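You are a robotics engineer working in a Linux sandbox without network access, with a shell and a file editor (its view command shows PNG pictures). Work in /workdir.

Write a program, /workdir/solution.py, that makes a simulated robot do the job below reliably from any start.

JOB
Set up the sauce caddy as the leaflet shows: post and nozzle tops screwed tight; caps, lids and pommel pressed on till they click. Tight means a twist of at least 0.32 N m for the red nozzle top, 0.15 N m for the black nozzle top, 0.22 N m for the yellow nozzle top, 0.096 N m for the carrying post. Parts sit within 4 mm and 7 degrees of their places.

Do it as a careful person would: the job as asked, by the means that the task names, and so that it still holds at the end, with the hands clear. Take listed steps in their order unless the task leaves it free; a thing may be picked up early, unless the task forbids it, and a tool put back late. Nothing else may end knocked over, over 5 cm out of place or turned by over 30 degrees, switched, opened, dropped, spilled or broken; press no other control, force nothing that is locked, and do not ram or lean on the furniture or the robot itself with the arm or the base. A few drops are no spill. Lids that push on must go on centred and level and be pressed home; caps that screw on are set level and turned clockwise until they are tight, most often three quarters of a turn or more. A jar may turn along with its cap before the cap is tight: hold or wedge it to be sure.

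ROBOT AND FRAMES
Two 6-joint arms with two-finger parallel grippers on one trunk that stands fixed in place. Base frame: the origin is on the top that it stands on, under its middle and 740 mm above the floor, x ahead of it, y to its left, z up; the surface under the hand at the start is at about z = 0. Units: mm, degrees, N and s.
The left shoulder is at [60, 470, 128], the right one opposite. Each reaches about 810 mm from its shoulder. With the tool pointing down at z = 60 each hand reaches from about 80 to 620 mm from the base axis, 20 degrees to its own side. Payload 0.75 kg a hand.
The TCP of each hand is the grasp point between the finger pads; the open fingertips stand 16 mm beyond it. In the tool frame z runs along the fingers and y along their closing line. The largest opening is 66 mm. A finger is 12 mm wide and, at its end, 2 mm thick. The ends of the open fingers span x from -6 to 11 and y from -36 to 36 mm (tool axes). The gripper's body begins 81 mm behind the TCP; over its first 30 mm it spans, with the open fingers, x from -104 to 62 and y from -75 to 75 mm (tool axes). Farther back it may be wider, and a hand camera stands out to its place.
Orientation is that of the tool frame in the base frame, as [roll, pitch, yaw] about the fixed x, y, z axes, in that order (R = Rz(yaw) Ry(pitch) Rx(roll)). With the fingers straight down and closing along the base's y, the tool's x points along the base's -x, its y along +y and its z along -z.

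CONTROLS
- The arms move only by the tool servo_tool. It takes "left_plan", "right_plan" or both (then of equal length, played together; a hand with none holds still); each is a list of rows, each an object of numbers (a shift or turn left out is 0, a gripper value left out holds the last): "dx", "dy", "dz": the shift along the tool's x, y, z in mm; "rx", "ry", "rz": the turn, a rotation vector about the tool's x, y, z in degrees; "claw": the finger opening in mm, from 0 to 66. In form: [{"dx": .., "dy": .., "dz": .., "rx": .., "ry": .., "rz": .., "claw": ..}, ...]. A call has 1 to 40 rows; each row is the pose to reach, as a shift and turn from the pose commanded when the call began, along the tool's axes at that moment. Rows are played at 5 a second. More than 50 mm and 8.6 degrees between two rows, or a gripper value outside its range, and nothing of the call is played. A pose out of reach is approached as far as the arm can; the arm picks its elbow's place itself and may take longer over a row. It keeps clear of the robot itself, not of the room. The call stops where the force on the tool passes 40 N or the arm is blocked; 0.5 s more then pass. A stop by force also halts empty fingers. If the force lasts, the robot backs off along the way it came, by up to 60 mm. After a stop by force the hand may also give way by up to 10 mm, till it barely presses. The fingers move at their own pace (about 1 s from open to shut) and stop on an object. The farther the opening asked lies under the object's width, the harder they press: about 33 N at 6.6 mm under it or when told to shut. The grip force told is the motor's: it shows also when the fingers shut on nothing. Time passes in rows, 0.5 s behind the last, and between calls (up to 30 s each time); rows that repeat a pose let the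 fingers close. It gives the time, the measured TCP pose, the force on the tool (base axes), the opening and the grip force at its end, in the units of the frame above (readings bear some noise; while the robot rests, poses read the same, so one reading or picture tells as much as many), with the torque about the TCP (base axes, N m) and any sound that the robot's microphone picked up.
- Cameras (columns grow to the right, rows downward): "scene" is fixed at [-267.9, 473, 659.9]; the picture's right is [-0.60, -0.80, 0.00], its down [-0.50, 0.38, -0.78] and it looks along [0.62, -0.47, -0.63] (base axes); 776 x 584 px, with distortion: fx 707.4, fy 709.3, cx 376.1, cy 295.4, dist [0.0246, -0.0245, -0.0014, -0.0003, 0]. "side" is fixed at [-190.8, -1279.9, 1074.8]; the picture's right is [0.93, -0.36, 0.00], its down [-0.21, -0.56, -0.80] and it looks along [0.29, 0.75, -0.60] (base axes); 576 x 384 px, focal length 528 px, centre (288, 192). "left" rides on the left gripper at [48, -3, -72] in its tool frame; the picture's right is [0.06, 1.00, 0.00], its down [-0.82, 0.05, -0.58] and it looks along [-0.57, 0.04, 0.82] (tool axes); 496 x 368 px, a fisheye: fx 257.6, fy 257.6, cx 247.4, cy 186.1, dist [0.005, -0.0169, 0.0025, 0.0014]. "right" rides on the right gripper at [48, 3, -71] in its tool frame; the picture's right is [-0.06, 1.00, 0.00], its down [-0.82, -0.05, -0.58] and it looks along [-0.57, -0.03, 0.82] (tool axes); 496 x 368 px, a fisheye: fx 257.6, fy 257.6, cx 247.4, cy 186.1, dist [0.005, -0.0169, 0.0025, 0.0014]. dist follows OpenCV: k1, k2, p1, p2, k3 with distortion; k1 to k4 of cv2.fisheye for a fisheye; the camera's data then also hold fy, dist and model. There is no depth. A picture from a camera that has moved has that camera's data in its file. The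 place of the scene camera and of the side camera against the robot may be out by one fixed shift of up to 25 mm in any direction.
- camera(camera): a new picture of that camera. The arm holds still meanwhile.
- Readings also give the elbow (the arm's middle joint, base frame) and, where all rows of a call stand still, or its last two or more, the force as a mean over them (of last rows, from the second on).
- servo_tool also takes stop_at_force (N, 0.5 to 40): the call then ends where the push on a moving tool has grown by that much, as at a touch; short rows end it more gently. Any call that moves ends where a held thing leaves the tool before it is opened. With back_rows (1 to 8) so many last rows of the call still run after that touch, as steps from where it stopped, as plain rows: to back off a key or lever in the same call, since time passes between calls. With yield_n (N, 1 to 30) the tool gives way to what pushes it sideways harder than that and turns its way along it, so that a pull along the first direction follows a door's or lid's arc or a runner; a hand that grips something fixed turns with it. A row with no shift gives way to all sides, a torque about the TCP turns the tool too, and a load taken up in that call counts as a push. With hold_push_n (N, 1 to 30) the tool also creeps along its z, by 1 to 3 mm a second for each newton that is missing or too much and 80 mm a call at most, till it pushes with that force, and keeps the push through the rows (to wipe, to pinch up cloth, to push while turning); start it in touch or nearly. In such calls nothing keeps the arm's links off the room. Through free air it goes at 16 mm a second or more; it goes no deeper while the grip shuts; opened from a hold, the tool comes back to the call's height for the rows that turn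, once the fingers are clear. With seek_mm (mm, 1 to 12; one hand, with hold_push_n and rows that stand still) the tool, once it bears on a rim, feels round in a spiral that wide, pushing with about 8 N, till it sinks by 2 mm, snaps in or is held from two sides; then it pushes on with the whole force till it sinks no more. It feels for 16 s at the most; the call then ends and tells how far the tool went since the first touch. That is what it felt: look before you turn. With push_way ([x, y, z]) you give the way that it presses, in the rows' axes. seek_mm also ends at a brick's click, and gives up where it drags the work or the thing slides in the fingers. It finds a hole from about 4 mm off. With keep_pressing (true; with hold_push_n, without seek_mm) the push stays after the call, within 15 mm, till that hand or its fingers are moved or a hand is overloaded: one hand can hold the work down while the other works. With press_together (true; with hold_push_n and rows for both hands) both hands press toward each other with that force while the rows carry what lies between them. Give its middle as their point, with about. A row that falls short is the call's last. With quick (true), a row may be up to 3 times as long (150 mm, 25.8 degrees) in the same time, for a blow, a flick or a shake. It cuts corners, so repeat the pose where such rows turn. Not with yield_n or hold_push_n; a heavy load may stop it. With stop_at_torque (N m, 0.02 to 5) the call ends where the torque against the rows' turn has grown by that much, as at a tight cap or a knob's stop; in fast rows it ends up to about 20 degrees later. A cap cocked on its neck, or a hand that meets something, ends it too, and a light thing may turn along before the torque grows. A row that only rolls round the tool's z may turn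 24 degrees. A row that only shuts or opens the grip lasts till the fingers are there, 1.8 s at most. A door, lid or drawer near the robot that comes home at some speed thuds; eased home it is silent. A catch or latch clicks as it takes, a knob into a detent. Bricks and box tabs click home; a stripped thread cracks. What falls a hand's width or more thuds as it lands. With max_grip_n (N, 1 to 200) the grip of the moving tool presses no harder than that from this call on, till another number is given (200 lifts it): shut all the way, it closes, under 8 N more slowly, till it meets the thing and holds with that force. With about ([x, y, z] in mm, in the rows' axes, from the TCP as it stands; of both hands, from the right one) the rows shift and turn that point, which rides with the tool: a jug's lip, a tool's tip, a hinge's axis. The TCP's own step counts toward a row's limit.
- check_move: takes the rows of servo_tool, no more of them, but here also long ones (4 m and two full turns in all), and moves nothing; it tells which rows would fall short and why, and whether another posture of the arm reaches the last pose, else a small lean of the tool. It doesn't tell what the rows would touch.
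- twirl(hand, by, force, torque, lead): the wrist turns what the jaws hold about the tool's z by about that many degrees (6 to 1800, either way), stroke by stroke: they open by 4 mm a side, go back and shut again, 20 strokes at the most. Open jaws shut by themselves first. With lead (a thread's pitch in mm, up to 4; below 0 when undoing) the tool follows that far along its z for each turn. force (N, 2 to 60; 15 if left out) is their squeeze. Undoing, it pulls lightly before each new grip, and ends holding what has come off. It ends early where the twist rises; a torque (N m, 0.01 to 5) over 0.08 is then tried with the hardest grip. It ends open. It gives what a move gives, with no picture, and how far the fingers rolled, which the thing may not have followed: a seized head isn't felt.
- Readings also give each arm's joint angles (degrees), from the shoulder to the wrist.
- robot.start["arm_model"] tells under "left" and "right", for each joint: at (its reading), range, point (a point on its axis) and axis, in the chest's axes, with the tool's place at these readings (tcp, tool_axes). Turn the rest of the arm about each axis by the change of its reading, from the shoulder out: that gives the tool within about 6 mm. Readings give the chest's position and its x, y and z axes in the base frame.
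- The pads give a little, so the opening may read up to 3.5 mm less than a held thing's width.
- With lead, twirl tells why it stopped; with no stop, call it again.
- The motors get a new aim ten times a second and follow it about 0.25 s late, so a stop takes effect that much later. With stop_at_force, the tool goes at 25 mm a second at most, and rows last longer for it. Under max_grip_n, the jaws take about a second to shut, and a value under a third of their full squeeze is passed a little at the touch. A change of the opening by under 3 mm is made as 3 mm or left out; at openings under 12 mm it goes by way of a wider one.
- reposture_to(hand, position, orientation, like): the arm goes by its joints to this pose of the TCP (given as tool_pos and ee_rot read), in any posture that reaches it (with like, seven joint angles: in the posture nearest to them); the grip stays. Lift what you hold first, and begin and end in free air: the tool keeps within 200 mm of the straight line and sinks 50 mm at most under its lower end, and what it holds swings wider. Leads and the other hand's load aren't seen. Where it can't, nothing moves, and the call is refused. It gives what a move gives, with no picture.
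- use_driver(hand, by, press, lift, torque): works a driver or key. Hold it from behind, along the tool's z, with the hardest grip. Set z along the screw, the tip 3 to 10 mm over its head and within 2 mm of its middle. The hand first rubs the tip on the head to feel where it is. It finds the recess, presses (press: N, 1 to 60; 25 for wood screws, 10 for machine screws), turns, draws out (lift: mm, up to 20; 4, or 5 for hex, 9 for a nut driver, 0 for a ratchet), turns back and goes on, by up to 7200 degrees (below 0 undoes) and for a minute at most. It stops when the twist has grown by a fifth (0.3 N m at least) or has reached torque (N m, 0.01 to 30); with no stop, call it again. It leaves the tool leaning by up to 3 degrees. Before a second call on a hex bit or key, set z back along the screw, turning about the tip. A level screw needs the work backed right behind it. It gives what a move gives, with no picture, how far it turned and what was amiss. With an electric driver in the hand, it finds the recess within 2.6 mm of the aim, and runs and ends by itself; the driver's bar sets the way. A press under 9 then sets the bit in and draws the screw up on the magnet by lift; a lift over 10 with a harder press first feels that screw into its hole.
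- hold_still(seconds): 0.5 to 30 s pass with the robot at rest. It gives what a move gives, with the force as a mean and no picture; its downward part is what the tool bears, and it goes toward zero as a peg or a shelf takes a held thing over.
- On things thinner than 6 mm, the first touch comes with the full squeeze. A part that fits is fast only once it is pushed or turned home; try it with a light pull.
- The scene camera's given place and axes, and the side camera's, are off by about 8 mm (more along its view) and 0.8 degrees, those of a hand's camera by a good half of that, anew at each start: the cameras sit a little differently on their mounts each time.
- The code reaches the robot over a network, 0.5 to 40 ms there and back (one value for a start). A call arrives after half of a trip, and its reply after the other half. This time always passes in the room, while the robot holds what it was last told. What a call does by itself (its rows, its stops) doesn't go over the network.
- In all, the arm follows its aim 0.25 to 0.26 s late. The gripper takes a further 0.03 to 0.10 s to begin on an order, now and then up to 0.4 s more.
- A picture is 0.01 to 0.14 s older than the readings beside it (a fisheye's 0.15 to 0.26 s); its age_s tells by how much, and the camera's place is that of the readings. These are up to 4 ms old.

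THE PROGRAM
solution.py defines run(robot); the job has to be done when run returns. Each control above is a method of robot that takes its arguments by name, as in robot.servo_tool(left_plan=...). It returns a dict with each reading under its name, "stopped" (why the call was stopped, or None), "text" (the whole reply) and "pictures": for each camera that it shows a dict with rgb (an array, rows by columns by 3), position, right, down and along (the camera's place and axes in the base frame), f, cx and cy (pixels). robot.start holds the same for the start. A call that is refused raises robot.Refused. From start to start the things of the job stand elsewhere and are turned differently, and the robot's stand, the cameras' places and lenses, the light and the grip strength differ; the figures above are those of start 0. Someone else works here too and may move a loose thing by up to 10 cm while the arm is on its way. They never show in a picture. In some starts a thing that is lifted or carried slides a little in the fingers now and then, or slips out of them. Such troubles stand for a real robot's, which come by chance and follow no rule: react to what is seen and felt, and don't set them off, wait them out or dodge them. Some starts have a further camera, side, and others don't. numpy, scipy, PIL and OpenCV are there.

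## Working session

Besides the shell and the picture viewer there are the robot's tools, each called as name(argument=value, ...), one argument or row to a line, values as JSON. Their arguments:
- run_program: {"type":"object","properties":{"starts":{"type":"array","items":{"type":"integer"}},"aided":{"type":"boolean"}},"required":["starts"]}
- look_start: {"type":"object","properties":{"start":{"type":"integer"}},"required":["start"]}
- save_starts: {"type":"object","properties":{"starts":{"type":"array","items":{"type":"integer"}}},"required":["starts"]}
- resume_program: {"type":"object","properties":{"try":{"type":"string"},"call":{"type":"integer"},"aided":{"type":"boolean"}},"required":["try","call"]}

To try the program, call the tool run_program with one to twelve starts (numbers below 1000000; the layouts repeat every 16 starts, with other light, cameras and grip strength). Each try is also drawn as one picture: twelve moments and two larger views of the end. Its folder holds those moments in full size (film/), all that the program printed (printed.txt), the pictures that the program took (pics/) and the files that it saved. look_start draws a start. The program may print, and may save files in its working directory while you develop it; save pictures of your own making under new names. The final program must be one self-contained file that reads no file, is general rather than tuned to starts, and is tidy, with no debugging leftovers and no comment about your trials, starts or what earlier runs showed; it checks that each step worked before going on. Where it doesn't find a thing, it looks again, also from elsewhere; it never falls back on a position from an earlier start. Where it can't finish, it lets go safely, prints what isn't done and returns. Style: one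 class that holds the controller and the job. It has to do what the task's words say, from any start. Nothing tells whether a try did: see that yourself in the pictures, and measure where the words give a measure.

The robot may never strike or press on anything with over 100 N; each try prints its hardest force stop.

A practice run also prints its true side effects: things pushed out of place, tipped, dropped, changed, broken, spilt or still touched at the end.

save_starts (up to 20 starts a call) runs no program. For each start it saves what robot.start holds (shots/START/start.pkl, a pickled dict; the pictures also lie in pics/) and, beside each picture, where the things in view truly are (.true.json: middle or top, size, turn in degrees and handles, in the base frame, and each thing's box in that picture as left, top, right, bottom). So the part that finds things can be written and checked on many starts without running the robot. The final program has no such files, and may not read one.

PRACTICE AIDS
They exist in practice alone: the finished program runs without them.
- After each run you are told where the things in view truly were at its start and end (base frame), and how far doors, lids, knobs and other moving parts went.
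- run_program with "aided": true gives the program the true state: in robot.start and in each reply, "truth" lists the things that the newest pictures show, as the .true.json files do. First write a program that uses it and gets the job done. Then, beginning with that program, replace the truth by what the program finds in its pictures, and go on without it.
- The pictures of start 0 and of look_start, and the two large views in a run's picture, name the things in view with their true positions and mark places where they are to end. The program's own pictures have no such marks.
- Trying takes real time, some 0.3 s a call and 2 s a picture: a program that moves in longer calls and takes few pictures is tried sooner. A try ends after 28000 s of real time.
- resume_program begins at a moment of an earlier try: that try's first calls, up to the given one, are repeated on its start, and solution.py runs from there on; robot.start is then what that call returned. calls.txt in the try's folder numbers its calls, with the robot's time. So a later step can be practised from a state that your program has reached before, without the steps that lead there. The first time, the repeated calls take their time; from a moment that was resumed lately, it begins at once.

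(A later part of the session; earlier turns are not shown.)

run_program(
  starts=[73,74,75,76,77,78,79,80,81,82,83,84],
  aided=false,
)

```text
start 73: the program ran to its end; ended at 1238 s after 890 calls; force stops 0; side effects: none; picture: runs/048_start73/film.png
truly, at the start (base frame, mm): red squeeze bottle middle [408.0, 342.0, 66.0], turned 178.0 degrees; black squeeze bottle middle [434.0, 444.0, 57.0], turned -15.0 degrees; yellow squeeze bottle middle [89.0, 269.0, 57.0], turned 154.0 degrees; green relish pot middle [407.0, -225.0, 31.0], turned -90.0 degrees; relish spoon middle [427.0, 110.0, 60.0], turned -90.0 degrees; orange relish pot middle [227.0, -225.0, 31.0], turned -90.0 degrees; relish spoon middle [427.0, 60.0, 60.0], turned -90.0 degrees; blue relish pot middle [323.0, -244.0, 31.0], turned 83.0 degrees; relish spoon middle [427.0, 10.0, 60.0], turned -90.0 degrees; red nozzle top middle [401.0, 205.0, 31.0], turned -17.0 degrees; red tip cap middle [146.0, 223.0, 7.0], turned -85.0 degrees; black nozzle top middle [224.0, 286.0, 31.0], turned -91.0 degrees; black tip cap middle [323.0, 411.0, 7.0], turned -5.0 degrees; yellow nozzle top middle [329.0, 221.0, 31.0], turned -97.0 degrees; yellow tip cap middle [453.0, 178.0, 16.0], turned 174.0 degrees; green pot lid middle [225.0, -313.0, 15.0], turned 52.0 degrees
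truly, at the end (base frame, mm): red squeeze bottle middle [324.0, 114.0, 72.0], turned -30.0 degrees; black squeeze bottle middle [324.0, 35.0, 72.0], turned 60.0 degrees; yellow squeeze bottle middle [323.0, -45.0, 72.0], turned -32.0 degrees; green relish pot middle [222.0, 114.0, 37.0], turned -61.0 degrees; relish spoon middle [328.0, -123.0, 66.0], turned -91.0 degrees; orange relish pot middle [223.0, 35.0, 37.0], turned -15.0 degrees; relish spoon middle [273.0, -122.0, 66.0], turned -92.0 degrees; blue relish pot middle [222.0, -45.0, 37.0], turned 97.0 degrees; relish spoon middle [218.0, -122.0, 66.0], turned -90.0 degrees; red nozzle top middle [324.0, 114.0, 138.0], turned 159.0 degrees; red tip cap middle [324.0, 114.0, 156.0], turned 82.0 degrees; black nozzle top middle [324.0, 35.0, 138.0], turned 74.0 degrees; black tip cap middle [324.0, 35.0, 156.0], turned 124.0 degrees; yellow nozzle top middle [323.0, -45.0, 138.0], turned 21.0 degrees; yellow tip cap middle [323.0, -45.0, 156.0], turned 125.0 degrees; green pot lid middle [222.0, 114.0, 56.0], turned 111.0 degrees
post: the post does not go in
green pot: the green pot is not where it was
The caddy is set up.

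start 74: the program ran to its end; ended at 1031 s after 739 calls; force stops 0; side effects: none; picture: runs/048_start74/film.png
truly, at the start (base frame, mm): red squeeze bottle middle [476.0, 393.0, 57.0], turned -156.0 degrees; black squeeze bottle middle [431.0, 245.0, 66.0], turned -123.0 degrees; yellow squeeze bottle middle [141.0, 250.0, 57.0], turned 120.0 degrees; green relish pot middle [393.0, -280.0, 31.0], turned -7.0 degrees; relish spoon middle [427.0, 60.0, 60.0], turned -90.0 degrees; orange relish pot middle [227.0, -275.0, 31.0], turned -90.0 degrees; relish spoon middle [427.0, 10.0, 60.0], turned -90.0 degrees; blue relish pot middle [317.0, -275.0, 31.0], turned -90.0 degrees; relish spoon middle [427.0, -40.0, 60.0], turned -90.0 degrees; red nozzle top middle [345.0, 288.0, 31.0], turned -80.0 degrees; red tip cap middle [143.0, 49.0, 7.0], turned 19.0 degrees; black nozzle top middle [227.0, 218.0, 31.0], turned -90.0 degrees; black tip cap middle [315.0, 373.0, 7.0], turned 158.0 degrees; yellow nozzle top middle [317.0, 218.0, 31.0], turned -90.0 degrees; yellow tip cap middle [391.0, 172.0, 16.0], turned -68.0 degrees; green pot lid middle [227.0, -392.0, 15.0], turned -22.0 degrees
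truly, at the end (base frame, mm): red squeeze bottle middle [326.0, 64.0, 72.0], turned -7.0 degrees; black squeeze bottle middle [326.0, -17.0, 72.0], turned 89.0 degrees; yellow squeeze bottle middle [327.0, -95.0, 72.0], turned 88.0 degrees; green relish pot middle [226.0, 63.0, 37.0], turned 39.0 degrees; relish spoon middle [332.0, -172.0, 66.0], turned -92.0 degrees; orange relish pot middle [225.0, -17.0, 37.0], turned -61.0 degrees; relish spoon middle [276.0, -172.0, 66.0], turned -92.0 degrees; blue relish pot middle [226.0, -96.0, 37.0], turned -63.0 degrees; relish spoon middle [222.0, -172.0, 66.0], turned -92.0 degrees; red nozzle top middle [326.0, 64.0, 138.0], turned 93.0 degrees; red tip cap middle [326.0, 64.0, 156.0], turned -65.0 degrees; black nozzle top middle [326.0, -17.0, 138.0], turned 168.0 degrees; black tip cap middle [326.0, -17.0, 156.0], turned -167.0 degrees; yellow nozzle top middle [327.0, -95.0, 138.0], turned -179.0 degrees; yellow tip cap middle [327.0, -95.0, 156.0], turned 65.0 degrees; green pot lid middle [226.0, 63.0, 56.0], turned -21.0 degrees
The caddy is set up.

start 75: the program ran to its end; ended at 1012 s after 729 calls; force stops 0; side effects: none; picture: runs/048_start75/film.png
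truly, at the start (base frame, mm): red squeeze bottle middle [368.0, 385.0, 66.0], turned -143.0 degrees; black squeeze bottle middle [471.0, 478.0, 57.0], turned 119.0 degrees; yellow squeeze bottle middle [100.0, 318.0, 57.0], turned 86.0 degrees; green relish pot middle [412.0, -148.0, 31.0], turned -79.0 degrees; relish spoon middle [427.0, 160.0, 60.0], turned -90.0 degrees; orange relish pot middle [227.0, -175.0, 31.0], turned -90.0 degrees; relish spoon middle [427.0, 110.0, 60.0], turned -90.0 degrees; blue relish pot middle [317.0, -175.0, 31.0], turned -90.0 degrees; relish spoon middle [427.0, 60.0, 60.0], turned -90.0 degrees; red nozzle top middle [407.0, 318.0, 31.0], turned -90.0 degrees; red tip cap middle [205.0, 271.0, 16.0], turned 56.0 degrees; black nozzle top middle [256.0, 393.0, 31.0], turned -68.0 degrees; black tip cap middle [432.0, 379.0, 16.0], turned -70.0 degrees; yellow nozzle top middle [317.0, 318.0, 31.0], turned -90.0 degrees; yellow tip cap middle [333.0, 249.0, 16.0], turned -164.0 degrees; green pot lid middle [45.0, -314.0, 6.0], turned -86.0 degrees
truly, at the end (base frame, mm): red squeeze bottle middle [325.0, 167.0, 72.0], turned -2.0 degrees; black squeeze bottle middle [325.0, 86.0, 72.0], turned -62.0 degrees; yellow squeeze bottle middle [324.0, 8.0, 72.0], turned 30.0 degrees; green relish pot middle [223.0, 166.0, 37.0], turned -33.0 degrees; relish spoon middle [331.0, -69.0, 66.0], turned -92.0 degrees; orange relish pot middle [225.0, 87.0, 37.0], turned -90.0 degrees; relish spoon middle [277.0, -69.0, 66.0], turned -92.0 degrees; blue relish pot middle [225.0, 6.0, 37.0], turned -43.0 degrees; relish spoon middle [222.0, -70.0, 66.0], turned -90.0 degrees; red nozzle top middle [325.0, 167.0, 138.0], turned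 58.0 degrees; red tip cap middle [325.0, 167.0, 156.0], turned 107.0 degrees; black nozzle top middle [325.0, 86.0, 138.0], turned 143.0 degrees; black tip cap middle [325.0, 86.0, 156.0], turned 137.0 degrees; yellow nozzle top middle [324.0, 8.0, 138.0], turned 117.0 degrees; yellow tip cap middle [324.0, 8.0, 156.0], turned 154.0 degrees; green pot lid middle [223.0, 166.0, 56.0], turned 49.0 degrees
The caddy is set up.

start 76: the program ran to its end; ended at 1031 s after 736 calls; force stops 0; side effects: none; picture: runs/048_start76/film.png
truly, at the start (base frame, mm): red squeeze bottle middle [520.0, 445.0, 57.0], turned -170.0 degrees; black squeeze bottle middle [436.0, 441.0, 57.0], turned 146.0 degrees; yellow squeeze bottle middle [165.0, 248.0, 57.0], turned -111.0 degrees; green relish pot middle [457.0, -225.0, 31.0], turned -90.0 degrees; relish spoon middle [477.0, 110.0, 60.0], turned -90.0 degrees; orange relish pot middle [277.0, -225.0, 31.0], turned -90.0 degrees; relish spoon middle [477.0, 60.0, 60.0], turned -90.0 degrees; blue relish pot middle [367.0, -225.0, 31.0], turned -90.0 degrees; relish spoon middle [477.0, 10.0, 60.0], turned -90.0 degrees; red nozzle top middle [371.0, 324.0, 31.0], turned 97.0 degrees; red tip cap middle [203.0, 192.0, 7.0], turned 80.0 degrees; black nozzle top middle [167.0, 357.0, 22.0], turned -174.0 degrees; black tip cap middle [410.0, 190.0, 16.0], turned 5.0 degrees; yellow nozzle top middle [390.0, 264.0, 31.0], turned -3.0 degrees; yellow tip cap middle [365.0, 424.0, 7.0], turned 75.0 degrees; green pot lid middle [122.0, -330.0, 6.0], turned 32.0 degrees
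truly, at the end (base frame, mm): red squeeze bottle middle [378.0, 114.0, 72.0], turned -31.0 degrees; black squeeze bottle middle [377.0, 34.0, 72.0], turned -31.0 degrees; yellow squeeze bottle middle [376.0, -47.0, 72.0], turned 61.0 degrees; green relish pot middle [276.0, 114.0, 37.0], turned -59.0 degrees; relish spoon middle [382.0, -121.0, 66.0], turned -92.0 degrees; orange relish pot middle [276.0, 33.0, 37.0], turned 14.0 degrees; relish spoon middle [326.0, -122.0, 66.0], turned -91.0 degrees; blue relish pot middle [277.0, -47.0, 37.0], turned -59.0 degrees; relish spoon middle [272.0, -122.0, 66.0], turned -88.0 degrees; red nozzle top middle [378.0, 114.0, 138.0], turned -104.0 degrees; red tip cap middle [378.0, 114.0, 156.0], turned 90.0 degrees; black nozzle top middle [377.0, 34.0, 138.0], turned 102.0 degrees; black tip cap middle [377.0, 34.0, 156.0], turned 67.0 degrees; yellow nozzle top middle [376.0, -47.0, 138.0], turned 158.0 degrees; yellow tip cap middle [376.0, -47.0, 156.0], turned 34.0 degrees; green pot lid middle [276.0, 114.0, 56.0], turned 169.0 degrees
The caddy is set up.

start 77: the program ran to its end; ended at 1046 s after 744 calls; force stops 0; side effects: none; picture: runs/048_start77/film.png
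truly, at the start (base frame, mm): red squeeze bottle middle [422.0, 294.0, 66.0], turned -103.0 degrees; black squeeze bottle middle [375.0, 409.0, 57.0], turned 0.0 degrees; yellow squeeze bottle middle [100.0, 335.0, 57.0], turned 103.0 degrees; green relish pot middle [451.0, -307.0, 31.0], turned 15.0 degrees; relish spoon middle [441.0, 46.0, 60.0], turned -90.0 degrees; orange relish pot middle [241.0, -289.0, 31.0], turned -90.0 degrees; relish spoon middle [441.0, -4.0, 60.0], turned -90.0 degrees; blue relish pot middle [363.0, -283.0, 31.0], turned -58.0 degrees; relish spoon middle [441.0, -54.0, 60.0], turned -90.0 degrees; red nozzle top middle [393.0, 223.0, 31.0], turned 71.0 degrees; red tip cap middle [273.0, 124.0, 16.0], turned -71.0 degrees; black nozzle top middle [256.0, 231.0, 31.0], turned 156.0 degrees; black tip cap middle [479.0, 363.0, 7.0], turned -78.0 degrees; yellow nozzle top middle [331.0, 204.0, 31.0], turned -90.0 degrees; yellow tip cap middle [415.0, 81.0, 16.0], turned 93.0 degrees; green pot lid middle [241.0, -389.0, 15.0], turned -90.0 degrees
truly, at the end (base frame, mm): red squeeze bottle middle [342.0, 52.0, 72.0], turned 59.0 degrees; black squeeze bottle middle [340.0, -30.0, 72.0], turned 175.0 degrees; yellow squeeze bottle middle [341.0, -108.0, 72.0], turned -93.0 degrees; green relish pot middle [242.0, 52.0, 37.0], turned 76.0 degrees; relish spoon middle [346.0, -186.0, 66.0], turned -92.0 degrees; orange relish pot middle [240.0, -29.0, 37.0], turned -75.0 degrees; relish spoon middle [291.0, -185.0, 66.0], turned -92.0 degrees; blue relish pot middle [239.0, -109.0, 37.0], turned -28.0 degrees; relish spoon middle [236.0, -186.0, 66.0], turned -91.0 degrees; red nozzle top middle [342.0, 52.0, 138.0], turned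 -105.0 degrees; red tip cap middle [342.0, 52.0, 156.0], turned 80.0 degrees; black nozzle top middle [340.0, -30.0, 138.0], turned 19.0 degrees; black tip cap middle [340.0, -30.0, 156.0], turned -168.0 degrees; yellow nozzle top middle [341.0, -108.0, 138.0], turned 49.0 degrees; yellow tip cap middle [341.0, -108.0, 156.0], turned 73.0 degrees; green pot lid middle [242.0, 52.0, 56.0], turned -45.0 degrees
The caddy is set up.

start 78: the program ran to its end; ended at 1038 s after 738 calls; force stops 0; side effects: none; picture: runs/048_start78/film.png
truly, at the start (base frame, mm): red squeeze bottle middle [414.0, 217.0, 66.0], turned 127.0 degrees; black squeeze bottle middle [453.0, 428.0, 57.0], turned 37.0 degrees; yellow squeeze bottle middle [232.0, 272.0, 66.0], turned -94.0 degrees; green relish pot middle [437.0, -223.0, 31.0], turned 125.0 degrees; relish spoon middle [427.0, 110.0, 60.0], turned -90.0 degrees; orange relish pot middle [215.0, -291.0, 31.0], turned 82.0 degrees; relish spoon middle [427.0, 60.0, 60.0], turned -90.0 degrees; blue relish pot middle [351.0, -234.0, 31.0], turned -152.0 degrees; relish spoon middle [427.0, 10.0, 60.0], turned -90.0 degrees; red nozzle top middle [428.0, 338.0, 31.0], turned -129.0 degrees; red tip cap middle [193.0, 216.0, 16.0], turned 105.0 degrees; black nozzle top middle [60.0, 296.0, 22.0], turned -117.0 degrees; black tip cap middle [326.0, 443.0, 7.0], turned -121.0 degrees; yellow nozzle top middle [317.0, 268.0, 31.0], turned -90.0 degrees; yellow tip cap middle [341.0, 179.0, 16.0], turned 53.0 degrees; green pot lid middle [257.0, -453.0, 6.0], turned -77.0 degrees
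truly, at the end (base frame, mm): red squeeze bottle middle [328.0, 114.0, 72.0], turned -60.0 degrees; black squeeze bottle middle [325.0, 35.0, 72.0], turned -126.0 degrees; yellow squeeze bottle middle [326.0, -45.0, 72.0], turned -180.0 degrees; green relish pot middle [226.0, 115.0, 37.0], turned 154.0 degrees; relish spoon middle [331.0, -122.0, 66.0], turned -91.0 degrees; orange relish pot middle [225.0, 34.0, 37.0], turned -171.0 degrees; relish spoon middle [276.0, -122.0, 66.0], turned -92.0 degrees; blue relish pot middle [226.0, -45.0, 37.0], turned -141.0 degrees; relish spoon middle [222.0, -122.0, 66.0], turned -92.0 degrees; red nozzle top middle [328.0, 114.0, 138.0], turned 28.0 degrees; red tip cap middle [328.0, 114.0, 156.0], turned 150.0 degrees; black nozzle top middle [325.0, 35.0, 138.0], turned 21.0 degrees; black tip cap middle [325.0, 35.0, 156.0], turned 151.0 degrees; yellow nozzle top middle [326.0, -45.0, 138.0], turned -17.0 degrees; yellow tip cap middle [326.0, -45.0, 156.0], turned 65.0 degrees; green pot lid middle [226.0, 115.0, 56.0], turned 57.0 degrees
The caddy is set up.

start 79: the program ran to its end; ended at 1099 s after 779 calls; force stops 0; side effects: none; picture: runs/048_start79/film.png
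truly, at the start (base frame, mm): red squeeze bottle middle [388.0, 270.0, 66.0], turned 125.0 degrees; black squeeze bottle middle [264.0, 439.0, 57.0], turned 99.0 degrees; yellow squeeze bottle middle [182.0, 295.0, 66.0], turned 161.0 degrees; green relish pot middle [357.0, -225.0, 31.0], turned -90.0 degrees; relish spoon middle [377.0, 110.0, 60.0], turned -90.0 degrees; orange relish pot middle [162.0, -226.0, 31.0], turned -109.0 degrees; relish spoon middle [377.0, 60.0, 60.0], turned -90.0 degrees; blue relish pot middle [285.0, -203.0, 31.0], turned -36.0 degrees; relish spoon middle [377.0, 10.0, 60.0], turned -90.0 degrees; red nozzle top middle [364.0, 358.0, 31.0], turned -95.0 degrees; red tip cap middle [172.0, 220.0, 16.0], turned 126.0 degrees; black nozzle top middle [93.0, 335.0, 22.0], turned -147.0 degrees; black tip cap middle [335.0, 143.0, 16.0], turned 40.0 degrees; yellow nozzle top middle [272.0, 242.0, 31.0], turned -33.0 degrees; yellow tip cap middle [369.0, 156.0, 16.0], turned 171.0 degrees; green pot lid middle [177.0, -325.0, 15.0], turned -90.0 degrees
truly, at the end (base frame, mm): red squeeze bottle middle [276.0, 116.0, 72.0], turned -69.0 degrees; black squeeze bottle middle [275.0, 36.0, 72.0], turned -121.0 degrees; yellow squeeze bottle middle [277.0, -43.0, 72.0], turned -32.0 degrees; green relish pot middle [176.0, 115.0, 37.0], turned -47.0 degrees; relish spoon middle [283.0, -120.0, 66.0], turned -92.0 degrees; orange relish pot middle [177.0, 35.0, 37.0], turned -94.0 degrees; relish spoon middle [228.0, -120.0, 66.0], turned -90.0 degrees; blue relish pot middle [177.0, -45.0, 37.0], turned -21.0 degrees; relish spoon middle [173.0, -121.0, 66.0], turned -92.0 degrees; red nozzle top middle [276.0, 116.0, 138.0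], turned 63.0 degrees; red tip cap middle [276.0, 116.0, 156.0], turned 140.0 degrees; black nozzle top middle [275.0, 36.0, 138.0], turned 114.0 degrees; black tip cap middle [275.0, 36.0, 156.0], turned -125.0 degrees; yellow nozzle top middle [277.0, -43.0, 138.0], turned -79.0 degrees; yellow tip cap middle [277.0, -43.0, 156.0], turned -50.0 degrees; green pot lid middle [176.0, 115.0, 56.0], turned -3.0 degrees
The caddy is set up.

start 80: the program ran to its end; ended at 1042 s after 757 calls; force stops 0; side effects: none; picture: runs/048_start80/film.png
truly, at the start (base frame, mm): red squeeze bottle middle [328.0, 292.0, 66.0], turned -123.0 degrees; black squeeze bottle middle [392.0, 144.0, 66.0], turned 97.0 degrees; yellow squeeze bottle middle [133.0, 331.0, 57.0], turned -159.0 degrees; green relish pot middle [407.0, -275.0, 31.0], turned -90.0 degrees; relish spoon middle [427.0, 60.0, 60.0], turned -90.0 degrees; orange relish pot middle [212.0, -292.0, 31.0], turned -44.0 degrees; relish spoon middle [427.0, 10.0, 60.0], turned -90.0 degrees; blue relish pot middle [341.0, -260.0, 31.0], turned -5.0 degrees; relish spoon middle [427.0, -40.0, 60.0], turned -90.0 degrees; red nozzle top middle [407.0, 218.0, 31.0], turned -90.0 degrees; red tip cap middle [154.0, 141.0, 7.0], turned 59.0 degrees; black nozzle top middle [205.0, 224.0, 31.0], turned 33.0 degrees; black tip cap middle [398.0, 368.0, 7.0], turned -128.0 degrees; yellow nozzle top middle [317.0, 218.0, 31.0], turned -90.0 degrees; yellow tip cap middle [362.0, 375.0, 7.0], turned 38.0 degrees; green pot lid middle [219.0, -373.0, 15.0], turned -177.0 degrees
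truly, at the end (base frame, mm): red squeeze bottle middle [328.0, 63.0, 72.0], turned 28.0 degrees; black squeeze bottle middle [327.0, -16.0, 72.0], turned -120.0 degrees; yellow squeeze bottle middle [326.0, -97.0, 72.0], turned -11.0 degrees; green relish pot middle [228.0, 65.0, 37.0], turned -45.0 degrees; relish spoon middle [332.0, -173.0, 66.0], turned -92.0 degrees; orange relish pot middle [227.0, -17.0, 37.0], turned -30.0 degrees; relish spoon middle [276.0, -172.0, 66.0], turned -92.0 degrees; blue relish pot middle [226.0, -96.0, 37.0], turned 23.0 degrees; relish spoon middle [222.0, -173.0, 66.0], turned -91.0 degrees; red nozzle top middle [328.0, 63.0, 138.0], turned 83.0 degrees; red tip cap middle [328.0, 63.0, 156.0], turned -46.0 degrees; black nozzle top middle [327.0, -16.0, 138.0], turned 139.0 degrees; black tip cap middle [327.0, -16.0, 156.0], turned 120.0 degrees; yellow nozzle top middle [326.0, -97.0, 138.0], turned 38.0 degrees; yellow tip cap middle [326.0, -97.0, 156.0], turned 25.0 degrees; green pot lid middle [228.0, 65.0, 56.0], turned -132.0 degrees
The caddy is set up.

start 81: the program ran to its end; ended at 1088 s after 771 calls; force stops 0; side effects: none; picture: runs/048_start81/film.png
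truly, at the start (base frame, mm): red squeeze bottle middle [482.0, 393.0, 57.0], turned -78.0 degrees; black squeeze bottle middle [397.0, 240.0, 66.0], turned 70.0 degrees; yellow squeeze bottle middle [227.0, 295.0, 66.0], turned -90.0 degrees; green relish pot middle [407.0, -275.0, 31.0], turned -90.0 degrees; relish spoon middle [427.0, 60.0, 60.0], turned -90.0 degrees; orange relish pot middle [219.0, -283.0, 31.0], turned -68.0 degrees; relish spoon middle [427.0, 10.0, 60.0], turned -90.0 degrees; blue relish pot middle [317.0, -275.0, 31.0], turned -90.0 degrees; relish spoon middle [427.0, -40.0, 60.0], turned -90.0 degrees; red nozzle top middle [319.0, 408.0, 22.0], turned -179.0 degrees; red tip cap middle [297.0, 174.0, 16.0], turned -54.0 degrees; black nozzle top middle [109.0, 347.0, 22.0], turned -60.0 degrees; black tip cap middle [423.0, 114.0, 16.0], turned 13.0 degrees; yellow nozzle top middle [317.0, 218.0, 31.0], turned -90.0 degrees; yellow tip cap middle [353.0, 126.0, 16.0], turned 113.0 degrees; green pot lid middle [227.0, -375.0, 15.0], turned -90.0 degrees
truly, at the end (base frame, mm): red squeeze bottle middle [328.0, 63.0, 72.0], turned 58.0 degrees; black squeeze bottle middle [326.0, -18.0, 72.0], turned -152.0 degrees; yellow squeeze bottle middle [326.0, -97.0, 72.0], turned 30.0 degrees; green relish pot middle [227.0, 65.0, 37.0], turned -45.0 degrees; relish spoon middle [331.0, -173.0, 66.0], turned -92.0 degrees; orange relish pot middle [227.0, -17.0, 37.0], turned -49.0 degrees; relish spoon middle [275.0, -175.0, 66.0], turned -92.0 degrees; blue relish pot middle [226.0, -97.0, 37.0], turned -63.0 degrees; relish spoon middle [221.0, -173.0, 66.0], turned -92.0 degrees; red nozzle top middle [328.0, 63.0, 138.0],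 turned -40.0 degrees; red tip cap middle [328.0, 63.0, 156.0], turned 67.0 degrees; black nozzle top middle [326.0, -18.0, 138.0], turned -100.0 degrees; black tip cap middle [326.0, -18.0, 156.0], turned 58.0 degrees; yellow nozzle top middle [326.0, -97.0, 138.0], turned 46.0 degrees; yellow tip cap middle [326.0, -97.0, 156.0], turned 26.0 degrees; green pot lid middle [227.0, 65.0, 56.0], turned -50.0 degrees
orange pot: the orange pot is not where it was
The caddy is set up.

start 82: the program ran to its end; ended at 1137 s after 793 calls; force stops 0; side effects: none; picture: runs/048_start82/film.png
truly, at the start (base frame, mm): red squeeze bottle middle [317.0, 295.0, 66.0], turned -90.0 degrees; black squeeze bottle middle [407.0, 295.0, 66.0], turned -90.0 degrees; yellow squeeze bottle middle [227.0, 295.0, 66.0], turned -90.0 degrees; green relish pot middle [407.0, -275.0, 31.0], turned -90.0 degrees; relish spoon middle [427.0, 60.0, 60.0], turned -90.0 degrees; orange relish pot middle [206.0, -275.0, 31.0], turned -29.0 degrees; relish spoon middle [427.0, 10.0, 60.0], turned -90.0 degrees; blue relish pot middle [307.0, -279.0, 31.0], turned 85.0 degrees; relish spoon middle [427.0, -40.0, 60.0], turned -90.0 degrees; red nozzle top middle [470.0, 391.0, 22.0], turned -168.0 degrees; red tip cap middle [135.0, 124.0, 7.0], turned -67.0 degrees; black nozzle top middle [17.0, 196.0, 22.0], turned 119.0 degrees; black tip cap middle [336.0, 237.0, 16.0], turned -51.0 degrees; yellow nozzle top middle [391.0, 146.0, 31.0], turned -31.0 degrees; yellow tip cap middle [355.0, 365.0, 7.0], turned 19.0 degrees; green pot lid middle [269.0, -470.0, 6.0], turned -6.0 degrees
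truly, at the end (base frame, mm): red squeeze bottle middle [328.0, 63.0, 72.0], turned 82.0 degrees; black squeeze bottle middle [327.0, -16.0, 72.0], turned 178.0 degrees; yellow squeeze bottle middle [326.0, -95.0, 72.0], turned 59.0 degrees; green relish pot middle [228.0, 63.0, 37.0], turned -46.0 degrees; relish spoon middle [330.0, -173.0, 66.0], turned -92.0 degrees; orange relish pot middle [227.0, -15.0, 37.0], turned -14.0 degrees; relish spoon middle [276.0, -174.0, 66.0], turned -91.0 degrees; blue relish pot middle [226.0, -95.0, 37.0], turned 115.0 degrees; relish spoon middle [221.0, -173.0, 66.0], turned -87.0 degrees; red nozzle top middle [328.0, 63.0, 138.0], turned -18.0 degrees; red tip cap middle [328.0, 63.0, 156.0], turned 66.0 degrees; black nozzle top middle [327.0, -16.0, 138.0], turned 119.0 degrees; black tip cap middle [327.0, -16.0, 156.0], turned 132.0 degrees; yellow nozzle top middle [326.0, -95.0, 138.0], turned 99.0 degrees; yellow tip cap middle [326.0, -95.0, 156.0], turned -79.0 degrees; green pot lid middle [228.0, 63.0, 56.0], turned 69.0 degrees
The caddy is set up.

start 83: the program ran to its end; ended at 1136 s after 797 calls; force stops 0; side effects: none; picture: runs/048_start83/film.png
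truly, at the start (base frame, mm): red squeeze bottle middle [338.0, 280.0, 66.0], turned -161.0 degrees; black squeeze bottle middle [411.0, 390.0, 57.0], turned 178.0 degrees; yellow squeeze bottle middle [171.0, 373.0, 57.0], turned 17.0 degrees; green relish pot middle [438.0, -296.0, 31.0], turned -137.0 degrees; relish spoon middle [427.0, 60.0, 60.0], turned -90.0 degrees; orange relish pot middle [230.0, -250.0, 31.0], turned -111.0 degrees; relish spoon middle [427.0, 10.0, 60.0], turned -90.0 degrees; blue relish pot middle [304.0, -305.0, 31.0], turned 79.0 degrees; relish spoon middle [427.0, -40.0, 60.0], turned -90.0 degrees; red nozzle top middle [407.0, 218.0, 31.0], turned -90.0 degrees; red tip cap middle [199.0, 141.0, 16.0], turned -91.0 degrees; black nozzle top middle [132.0, 224.0, 22.0], turned 100.0 degrees; black tip cap middle [419.0, 109.0, 16.0], turned -55.0 degrees; yellow nozzle top middle [349.0, 384.0, 22.0], turned -96.0 degrees; yellow tip cap middle [400.0, -21.0, 16.0], turned 20.0 degrees; green pot lid middle [212.0, -388.0, 15.0], turned -62.0 degrees
truly, at the end (base frame, mm): red squeeze bottle middle [326.0, 62.0, 72.0], turned -1.0 degrees; black squeeze bottle middle [324.0, -18.0, 72.0], turned -62.0 degrees; yellow squeeze bottle middle [326.0, -95.0, 72.0], turned -152.0 degrees; green relish pot middle [225.0, 64.0, 37.0], turned -93.0 degrees; relish spoon middle [330.0, -174.0, 66.0], turned -93.0 degrees; orange relish pot middle [225.0, -16.0, 37.0], turned -82.0 degrees; relish spoon middle [275.0, -173.0, 66.0], turned -92.0 degrees; blue relish pot middle [226.0, -98.0, 37.0], turned 114.0 degrees; relish spoon middle [221.0, -173.0, 66.0], turned -92.0 degrees; red nozzle top middle [326.0, 62.0, 138.0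], turned 75.0 degrees; red tip cap middle [326.0, 62.0, 156.0], turned 142.0 degrees; black nozzle top middle [324.0, -18.0, 138.0], turned -85.0 degrees; black tip cap middle [324.0, -18.0, 156.0], turned 24.0 degrees; yellow nozzle top middle [326.0, -95.0, 138.0], turned 14.0 degrees; yellow tip cap middle [326.0, -95.0, 156.0], turned -127.0 degrees; green pot lid middle [225.0, 64.0, 56.0], turned 116.0 degrees
yellow nozzle: the yellow nozzle is not where it was
The caddy is set up.

start 84: the program ran to its end; ended at 1086 s after 760 calls; force stops 0; side effects: none; picture: runs/048_start84/film.png
truly, at the start (base frame, mm): red squeeze bottle middle [456.0, 384.0, 57.0], turned 64.0 degrees; black squeeze bottle middle [407.0, 295.0, 66.0], turned -90.0 degrees; yellow squeeze bottle middle [223.0, 368.0, 57.0], turned 129.0 degrees; green relish pot middle [385.0, -294.0, 31.0], turned 19.0 degrees; relish spoon middle [427.0, 60.0, 60.0], turned -90.0 degrees; orange relish pot middle [209.0, -277.0, 31.0], turned 119.0 degrees; relish spoon middle [427.0, 10.0, 60.0], turned -90.0 degrees; blue relish pot middle [298.0, -287.0, 31.0], turned 21.0 degrees; relish spoon middle [427.0, -40.0, 60.0], turned -90.0 degrees; red nozzle top middle [381.0, 209.0, 31.0], turned 64.0 degrees; red tip cap middle [193.0, 155.0, 16.0], turned 167.0 degrees; black nozzle top middle [207.0, 239.0, 31.0], turned -56.0 degrees; black tip cap middle [419.0, 130.0, 16.0], turned 92.0 degrees; yellow nozzle top middle [317.0, 218.0, 31.0], turned -90.0 degrees; yellow tip cap middle [438.0, 176.0, 16.0], turned 1.0 degrees; green pot lid middle [227.0, -375.0, 15.0], turned -90.0 degrees
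truly, at the end (base frame, mm): red squeeze bottle middle [328.0, 64.0, 72.0], turned -152.0 degrees; black squeeze bottle middle [327.0, -15.0, 72.0], turned 44.0 degrees; yellow squeeze bottle middle [327.0, -93.0, 72.0], turned -122.0 degrees; green relish pot middle [227.0, 66.0, 37.0], turned 63.0 degrees; relish spoon middle [332.0, -171.0, 66.0], turned -92.0 degrees; orange relish pot middle [226.0, -15.0, 37.0], turned 133.0 degrees; relish spoon middle [278.0, -172.0, 66.0], turned -90.0 degrees; blue relish pot middle [226.0, -96.0, 37.0], turned 52.0 degrees; relish spoon middle [221.0, -171.0, 66.0], turned -92.0 degrees; red nozzle top middle [328.0, 64.0, 138.0], turned -118.0 degrees; red tip cap middle [328.0, 64.0, 156.0], turned 144.0 degrees; black nozzle top middle [327.0, -15.0, 138.0], turned 57.0 degrees; black tip cap middle [327.0, -15.0, 156.0], turned 65.0 degrees; yellow nozzle top middle [327.0, -93.0, 138.0], turned 69.0 degrees; yellow tip cap middle [327.0, -93.0, 156.0], turned 92.0 degrees; green pot lid middle [227.0, 66.0, 56.0], turned -15.0 degrees
The caddy is set up.
```

```bash
cd /workdir; export OMP_NUM_THREADS=1 OPENBLAS_NUM_THREADS=1; cd dev && cat ends.py; python ends.py 048_start{73..84}; ls ../runs/048_start73 ../runs/048_start73/film | head -40
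```

```text
"crops of the last film frame round the caddy"
import sys,glob,cv2,numpy as np
ims=[]
for r in sys.argv[1:]:
    im=cv2.imread(sorted(glob.glob(f'/workdir/runs/{r}/film/*.png'))[-1]);hsv=cv2.cvtColor(im,cv2.COLOR_BGR2HSV)
    m=cv2.inRange(hsv,(98,110,50),(120,255,255));m[:,:150]=0;m[:,-150:]=0
    n,l,s,c=cv2.connectedComponentsWithStats(m);H,W=m.shape
    k=1+np.argmax(s[1:,4]*np.exp(-np.hypot(c[1:,0]-W*.48,c[1:,1]-H*.55)/60)) if n>1 else 0
    x,y=(c[k]+[35,-15]) if n>1 else (W/2,H/2)
    z=cv2.resize(cv2.getRectSubPix(im,(170,170),(float(x),float(y))),(476,476),interpolation=cv2.INTER_CUBIC)
    cv2.putText(z,r,(5,20),0,.7,(0,255,255),2);ims.append(z)
while len(ims)%4: ims.append(0*ims[0])
cv2.imwrite('/workdir/tmp/a.png',np.vstack([np.hstack(ims[i:i+4]) for i in range(0,len(ims),4)]))
../runs/048_start73:
calls.txt
film
film.png
pics
printed.txt
solution.py

../runs/048_start73/film:
00_0s.png
01_41s.png
02_86s.png
03_141s.png
04_201s.png
05_275s.png
06_425s.png
07_604s.png
08_785s.png
09_921s.png
10_1078s.png
11_1238s.png
```

View /workdir/tmp/a.png

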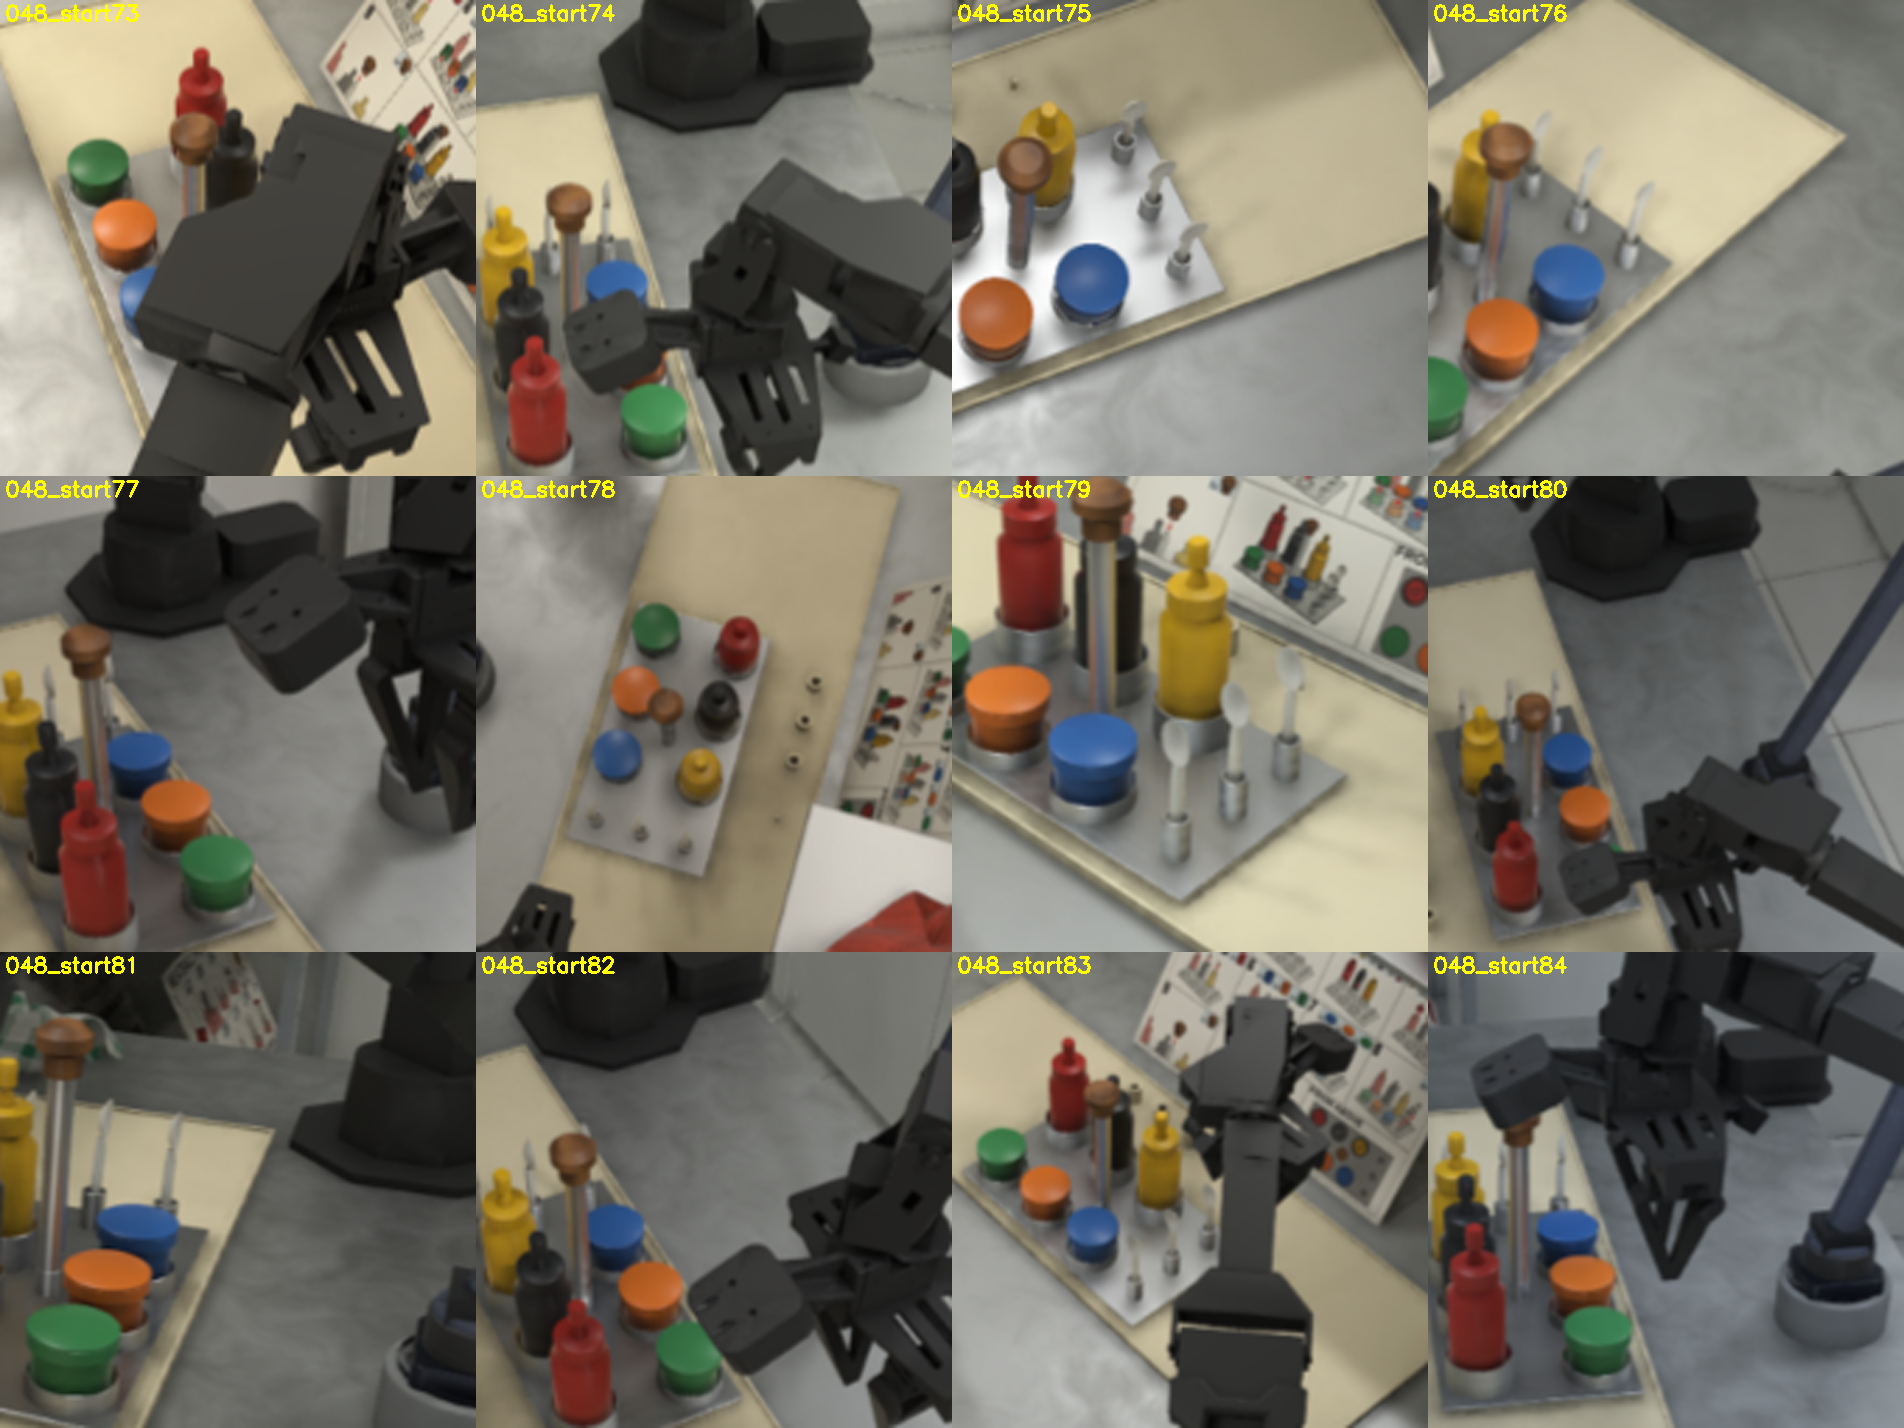

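```bash
cd /workdir/runs/048_start73 && cat printed.txt | cut -c1-200 | head -20; ls pics | head -150 | tr '\n' ' '; echo; sed -n 1,260p calls.txt | cut -c1-150 | awk 'NR>55' | head -120
```

```text
post: the post does not go in
green pot: the green pot is not where it was
The caddy is set up.
000_left.json 000_left.png 000_right.json 000_right.png 000_scene.json 000_scene.png 000_side.json 000_side.png 007_left.json 007_left.png 009_left.json 009_left.png 012_left.json 012_left.png 014_left.json 014_left.png 017_left.json 017_left.png 019_left.json 019_left.png 023_right.json 023_right.png 025_right.json 025_right.png 028_right.json 028_right.png 030_right.json 030_right.png 033_right.json 033_right.png 038_left.json 038_left.png 041_left.json 041_left.png 045_left.json 045_left.png 048_left.json 048_left.png 051_left.json 051_left.png 053_left.json 053_left.png 059_left.json 059_left.png 063_left.json 063_left.png 066_left.json 066_left.png 068_left.json 068_left.png 074_left.json 074_left.png 078_left.json 078_left.png 081_left.json 081_left.png 083_left.json 083_left.png 086_left.json 086_left.png 088_left.json 088_left.png 094_left.json 094_left.png 098_left.json 098_left.png 101_left.json 101_left.png 103_left.json 103_left.png 109_left.json 109_left.png 113_left.json 113_left.png 117_right.json 117_right.png 119_right.json 119_right.png 123_right.json 123_right.png 125_right.json 125_right.png 133_right.json 133_right.png 136_right.json 136_right.png 142_right.json 142_right.png 153_right.json 153_right.png 158_right.json 158_right.png 169_right.json 169_right.png 177_right.json 177_right.png 182_right.json 182_right.png 193_right.json 193_right.png 203_right.json 203_right.png 212_right.json 212_right.png 217_right.json 217_right.png 249_right.json 249_right.png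 252_right.json 252_right.png 254_right.json 254_right.png 258_right.json 258_right.png 260_right.json 260_right.png 267_right.json 267_right.png 270_right.json 270_right.png 276_right.json 276_right.png 281_right.json 281_right.png 337_left.json 337_left.png 339_left.json 339_left.png 344_left.json 344_left.png 348_left.json 348_left.png 351_right.json 351_right.png 354_right.json 354_right.png 361_right.json 361_right.png 368_right.json 368_right.png 372_left.json 372_left.png 375_left.json 375_left.png 380_left.json 380_left.png 387_left.json 387_left.png 390_left.json 390_left.png 
56 106.7 s servo_tool
57 108.0 s servo_tool
58 115.3 s servo_tool
59 115.3 s camera
60 116.5 s servo_tool
61 117.9 s servo_tool
62 119.4 s servo_tool
63 119.4 s camera
64 123.4 s servo_tool
65 123.4 s camera
66 127.3 s servo_tool
67 127.4 s camera
68 133.7 s servo_tool
69 133.8 s camera
70 135.2 s servo_tool
71 135.2 s camera
72 136.0 s servo_tool
73 137.3 s servo_tool
74 138.7 s servo_tool
75 141.2 s servo_tool
76 141.2 s camera
77 142.7 s servo_tool
78 144.0 s servo_tool
79 145.5 s servo_tool
80 145.5 s camera
81 149.6 s servo_tool
82 149.6 s camera
83 151.0 s servo_tool
84 151.1 s camera
85 151.9 s servo_tool
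86 153.2 s servo_tool
87 154.6 s servo_tool
88 160.2 s servo_tool
89 160.3 s camera
90 161.5 s servo_tool
91 162.8 s servo_tool
92 164.4 s servo_tool
93 164.4 s camera
94 168.6 s servo_tool
95 171.3 s servo_tool
96 171.3 s camera
97 172.5 s servo_tool
98 172.5 s camera
99 173.3 s servo_tool
100 174.6 s servo_tool
101 176.0 s servo_tool
102 176.0 s camera
103 178.8 s servo_tool
104 178.8 s camera
105 180.8 s servo_tool
106 181.5 s servo_tool
107 182.2 s servo_tool
108 183.3 s servo_tool
109 184.5 s servo_tool
110 185.6 s servo_tool
111 185.6 s camera
112 187.3 s servo_tool
113 188.6 s servo_tool
114 188.6 s camera
115 190.5 s servo_tool
116 191.6 s servo_tool
117 192.6 s servo_tool
118 193.7 s servo_tool
119 193.7 s camera
120 195.6 s servo_tool
121 196.4 s servo_tool
122 197.3 s servo_tool
123 198.0 s servo_tool
124 198.7 s servo_tool
125 199.5 s servo_tool
126 200.6 s servo_tool
127 201.5 s servo_tool
128 202.7 s servo_tool
129 202.7 s camera
130 204.7 s servo_tool
131 205.8 s servo_tool
132 206.7 s servo_tool
133 207.8 s servo_tool
134 207.9 s camera
135 209.7 s servo_tool
136 210.5 s servo_tool
137 211.2 s servo_tool
138 211.9 s servo_tool
139 212.7 s servo_tool
140 213.4 s servo_tool
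141 214.5 s servo_tool
142 215.4 s servo_tool
143 216.6 s servo_tool
144 216.6 s camera
145 218.6 s servo_tool
146 219.3 s servo_tool
147 220.1 s servo_tool
148 221.2 s servo_tool
149 222.1 s servo_tool
150 223.3 s servo_tool
151 223.3 s camera
152 225.2 s servo_tool
153 226.3 s servo_tool
154 227.2 s servo_tool
155 228.4 s servo_tool
156 228.4 s camera
157 230.3 s servo_tool
158 231.0 s servo_tool
159 231.8 s servo_tool
160 232.5 s servo_tool
161 233.2 s servo_tool
162 233.9 s servo_tool
163 235.1 s servo_tool
164 236.0 s servo_tool
165 237.1 s servo_tool
166 237.2 s camera
167 239.1 s servo_tool
168 239.8 s servo_tool
169 240.5 s servo_tool
170 241.2 s servo_tool
171 242.0 s servo_tool
172 242.7 s servo_tool
173 243.8 s servo_tool
174 244.7 s servo_tool
175 245.9 s servo_tool
```

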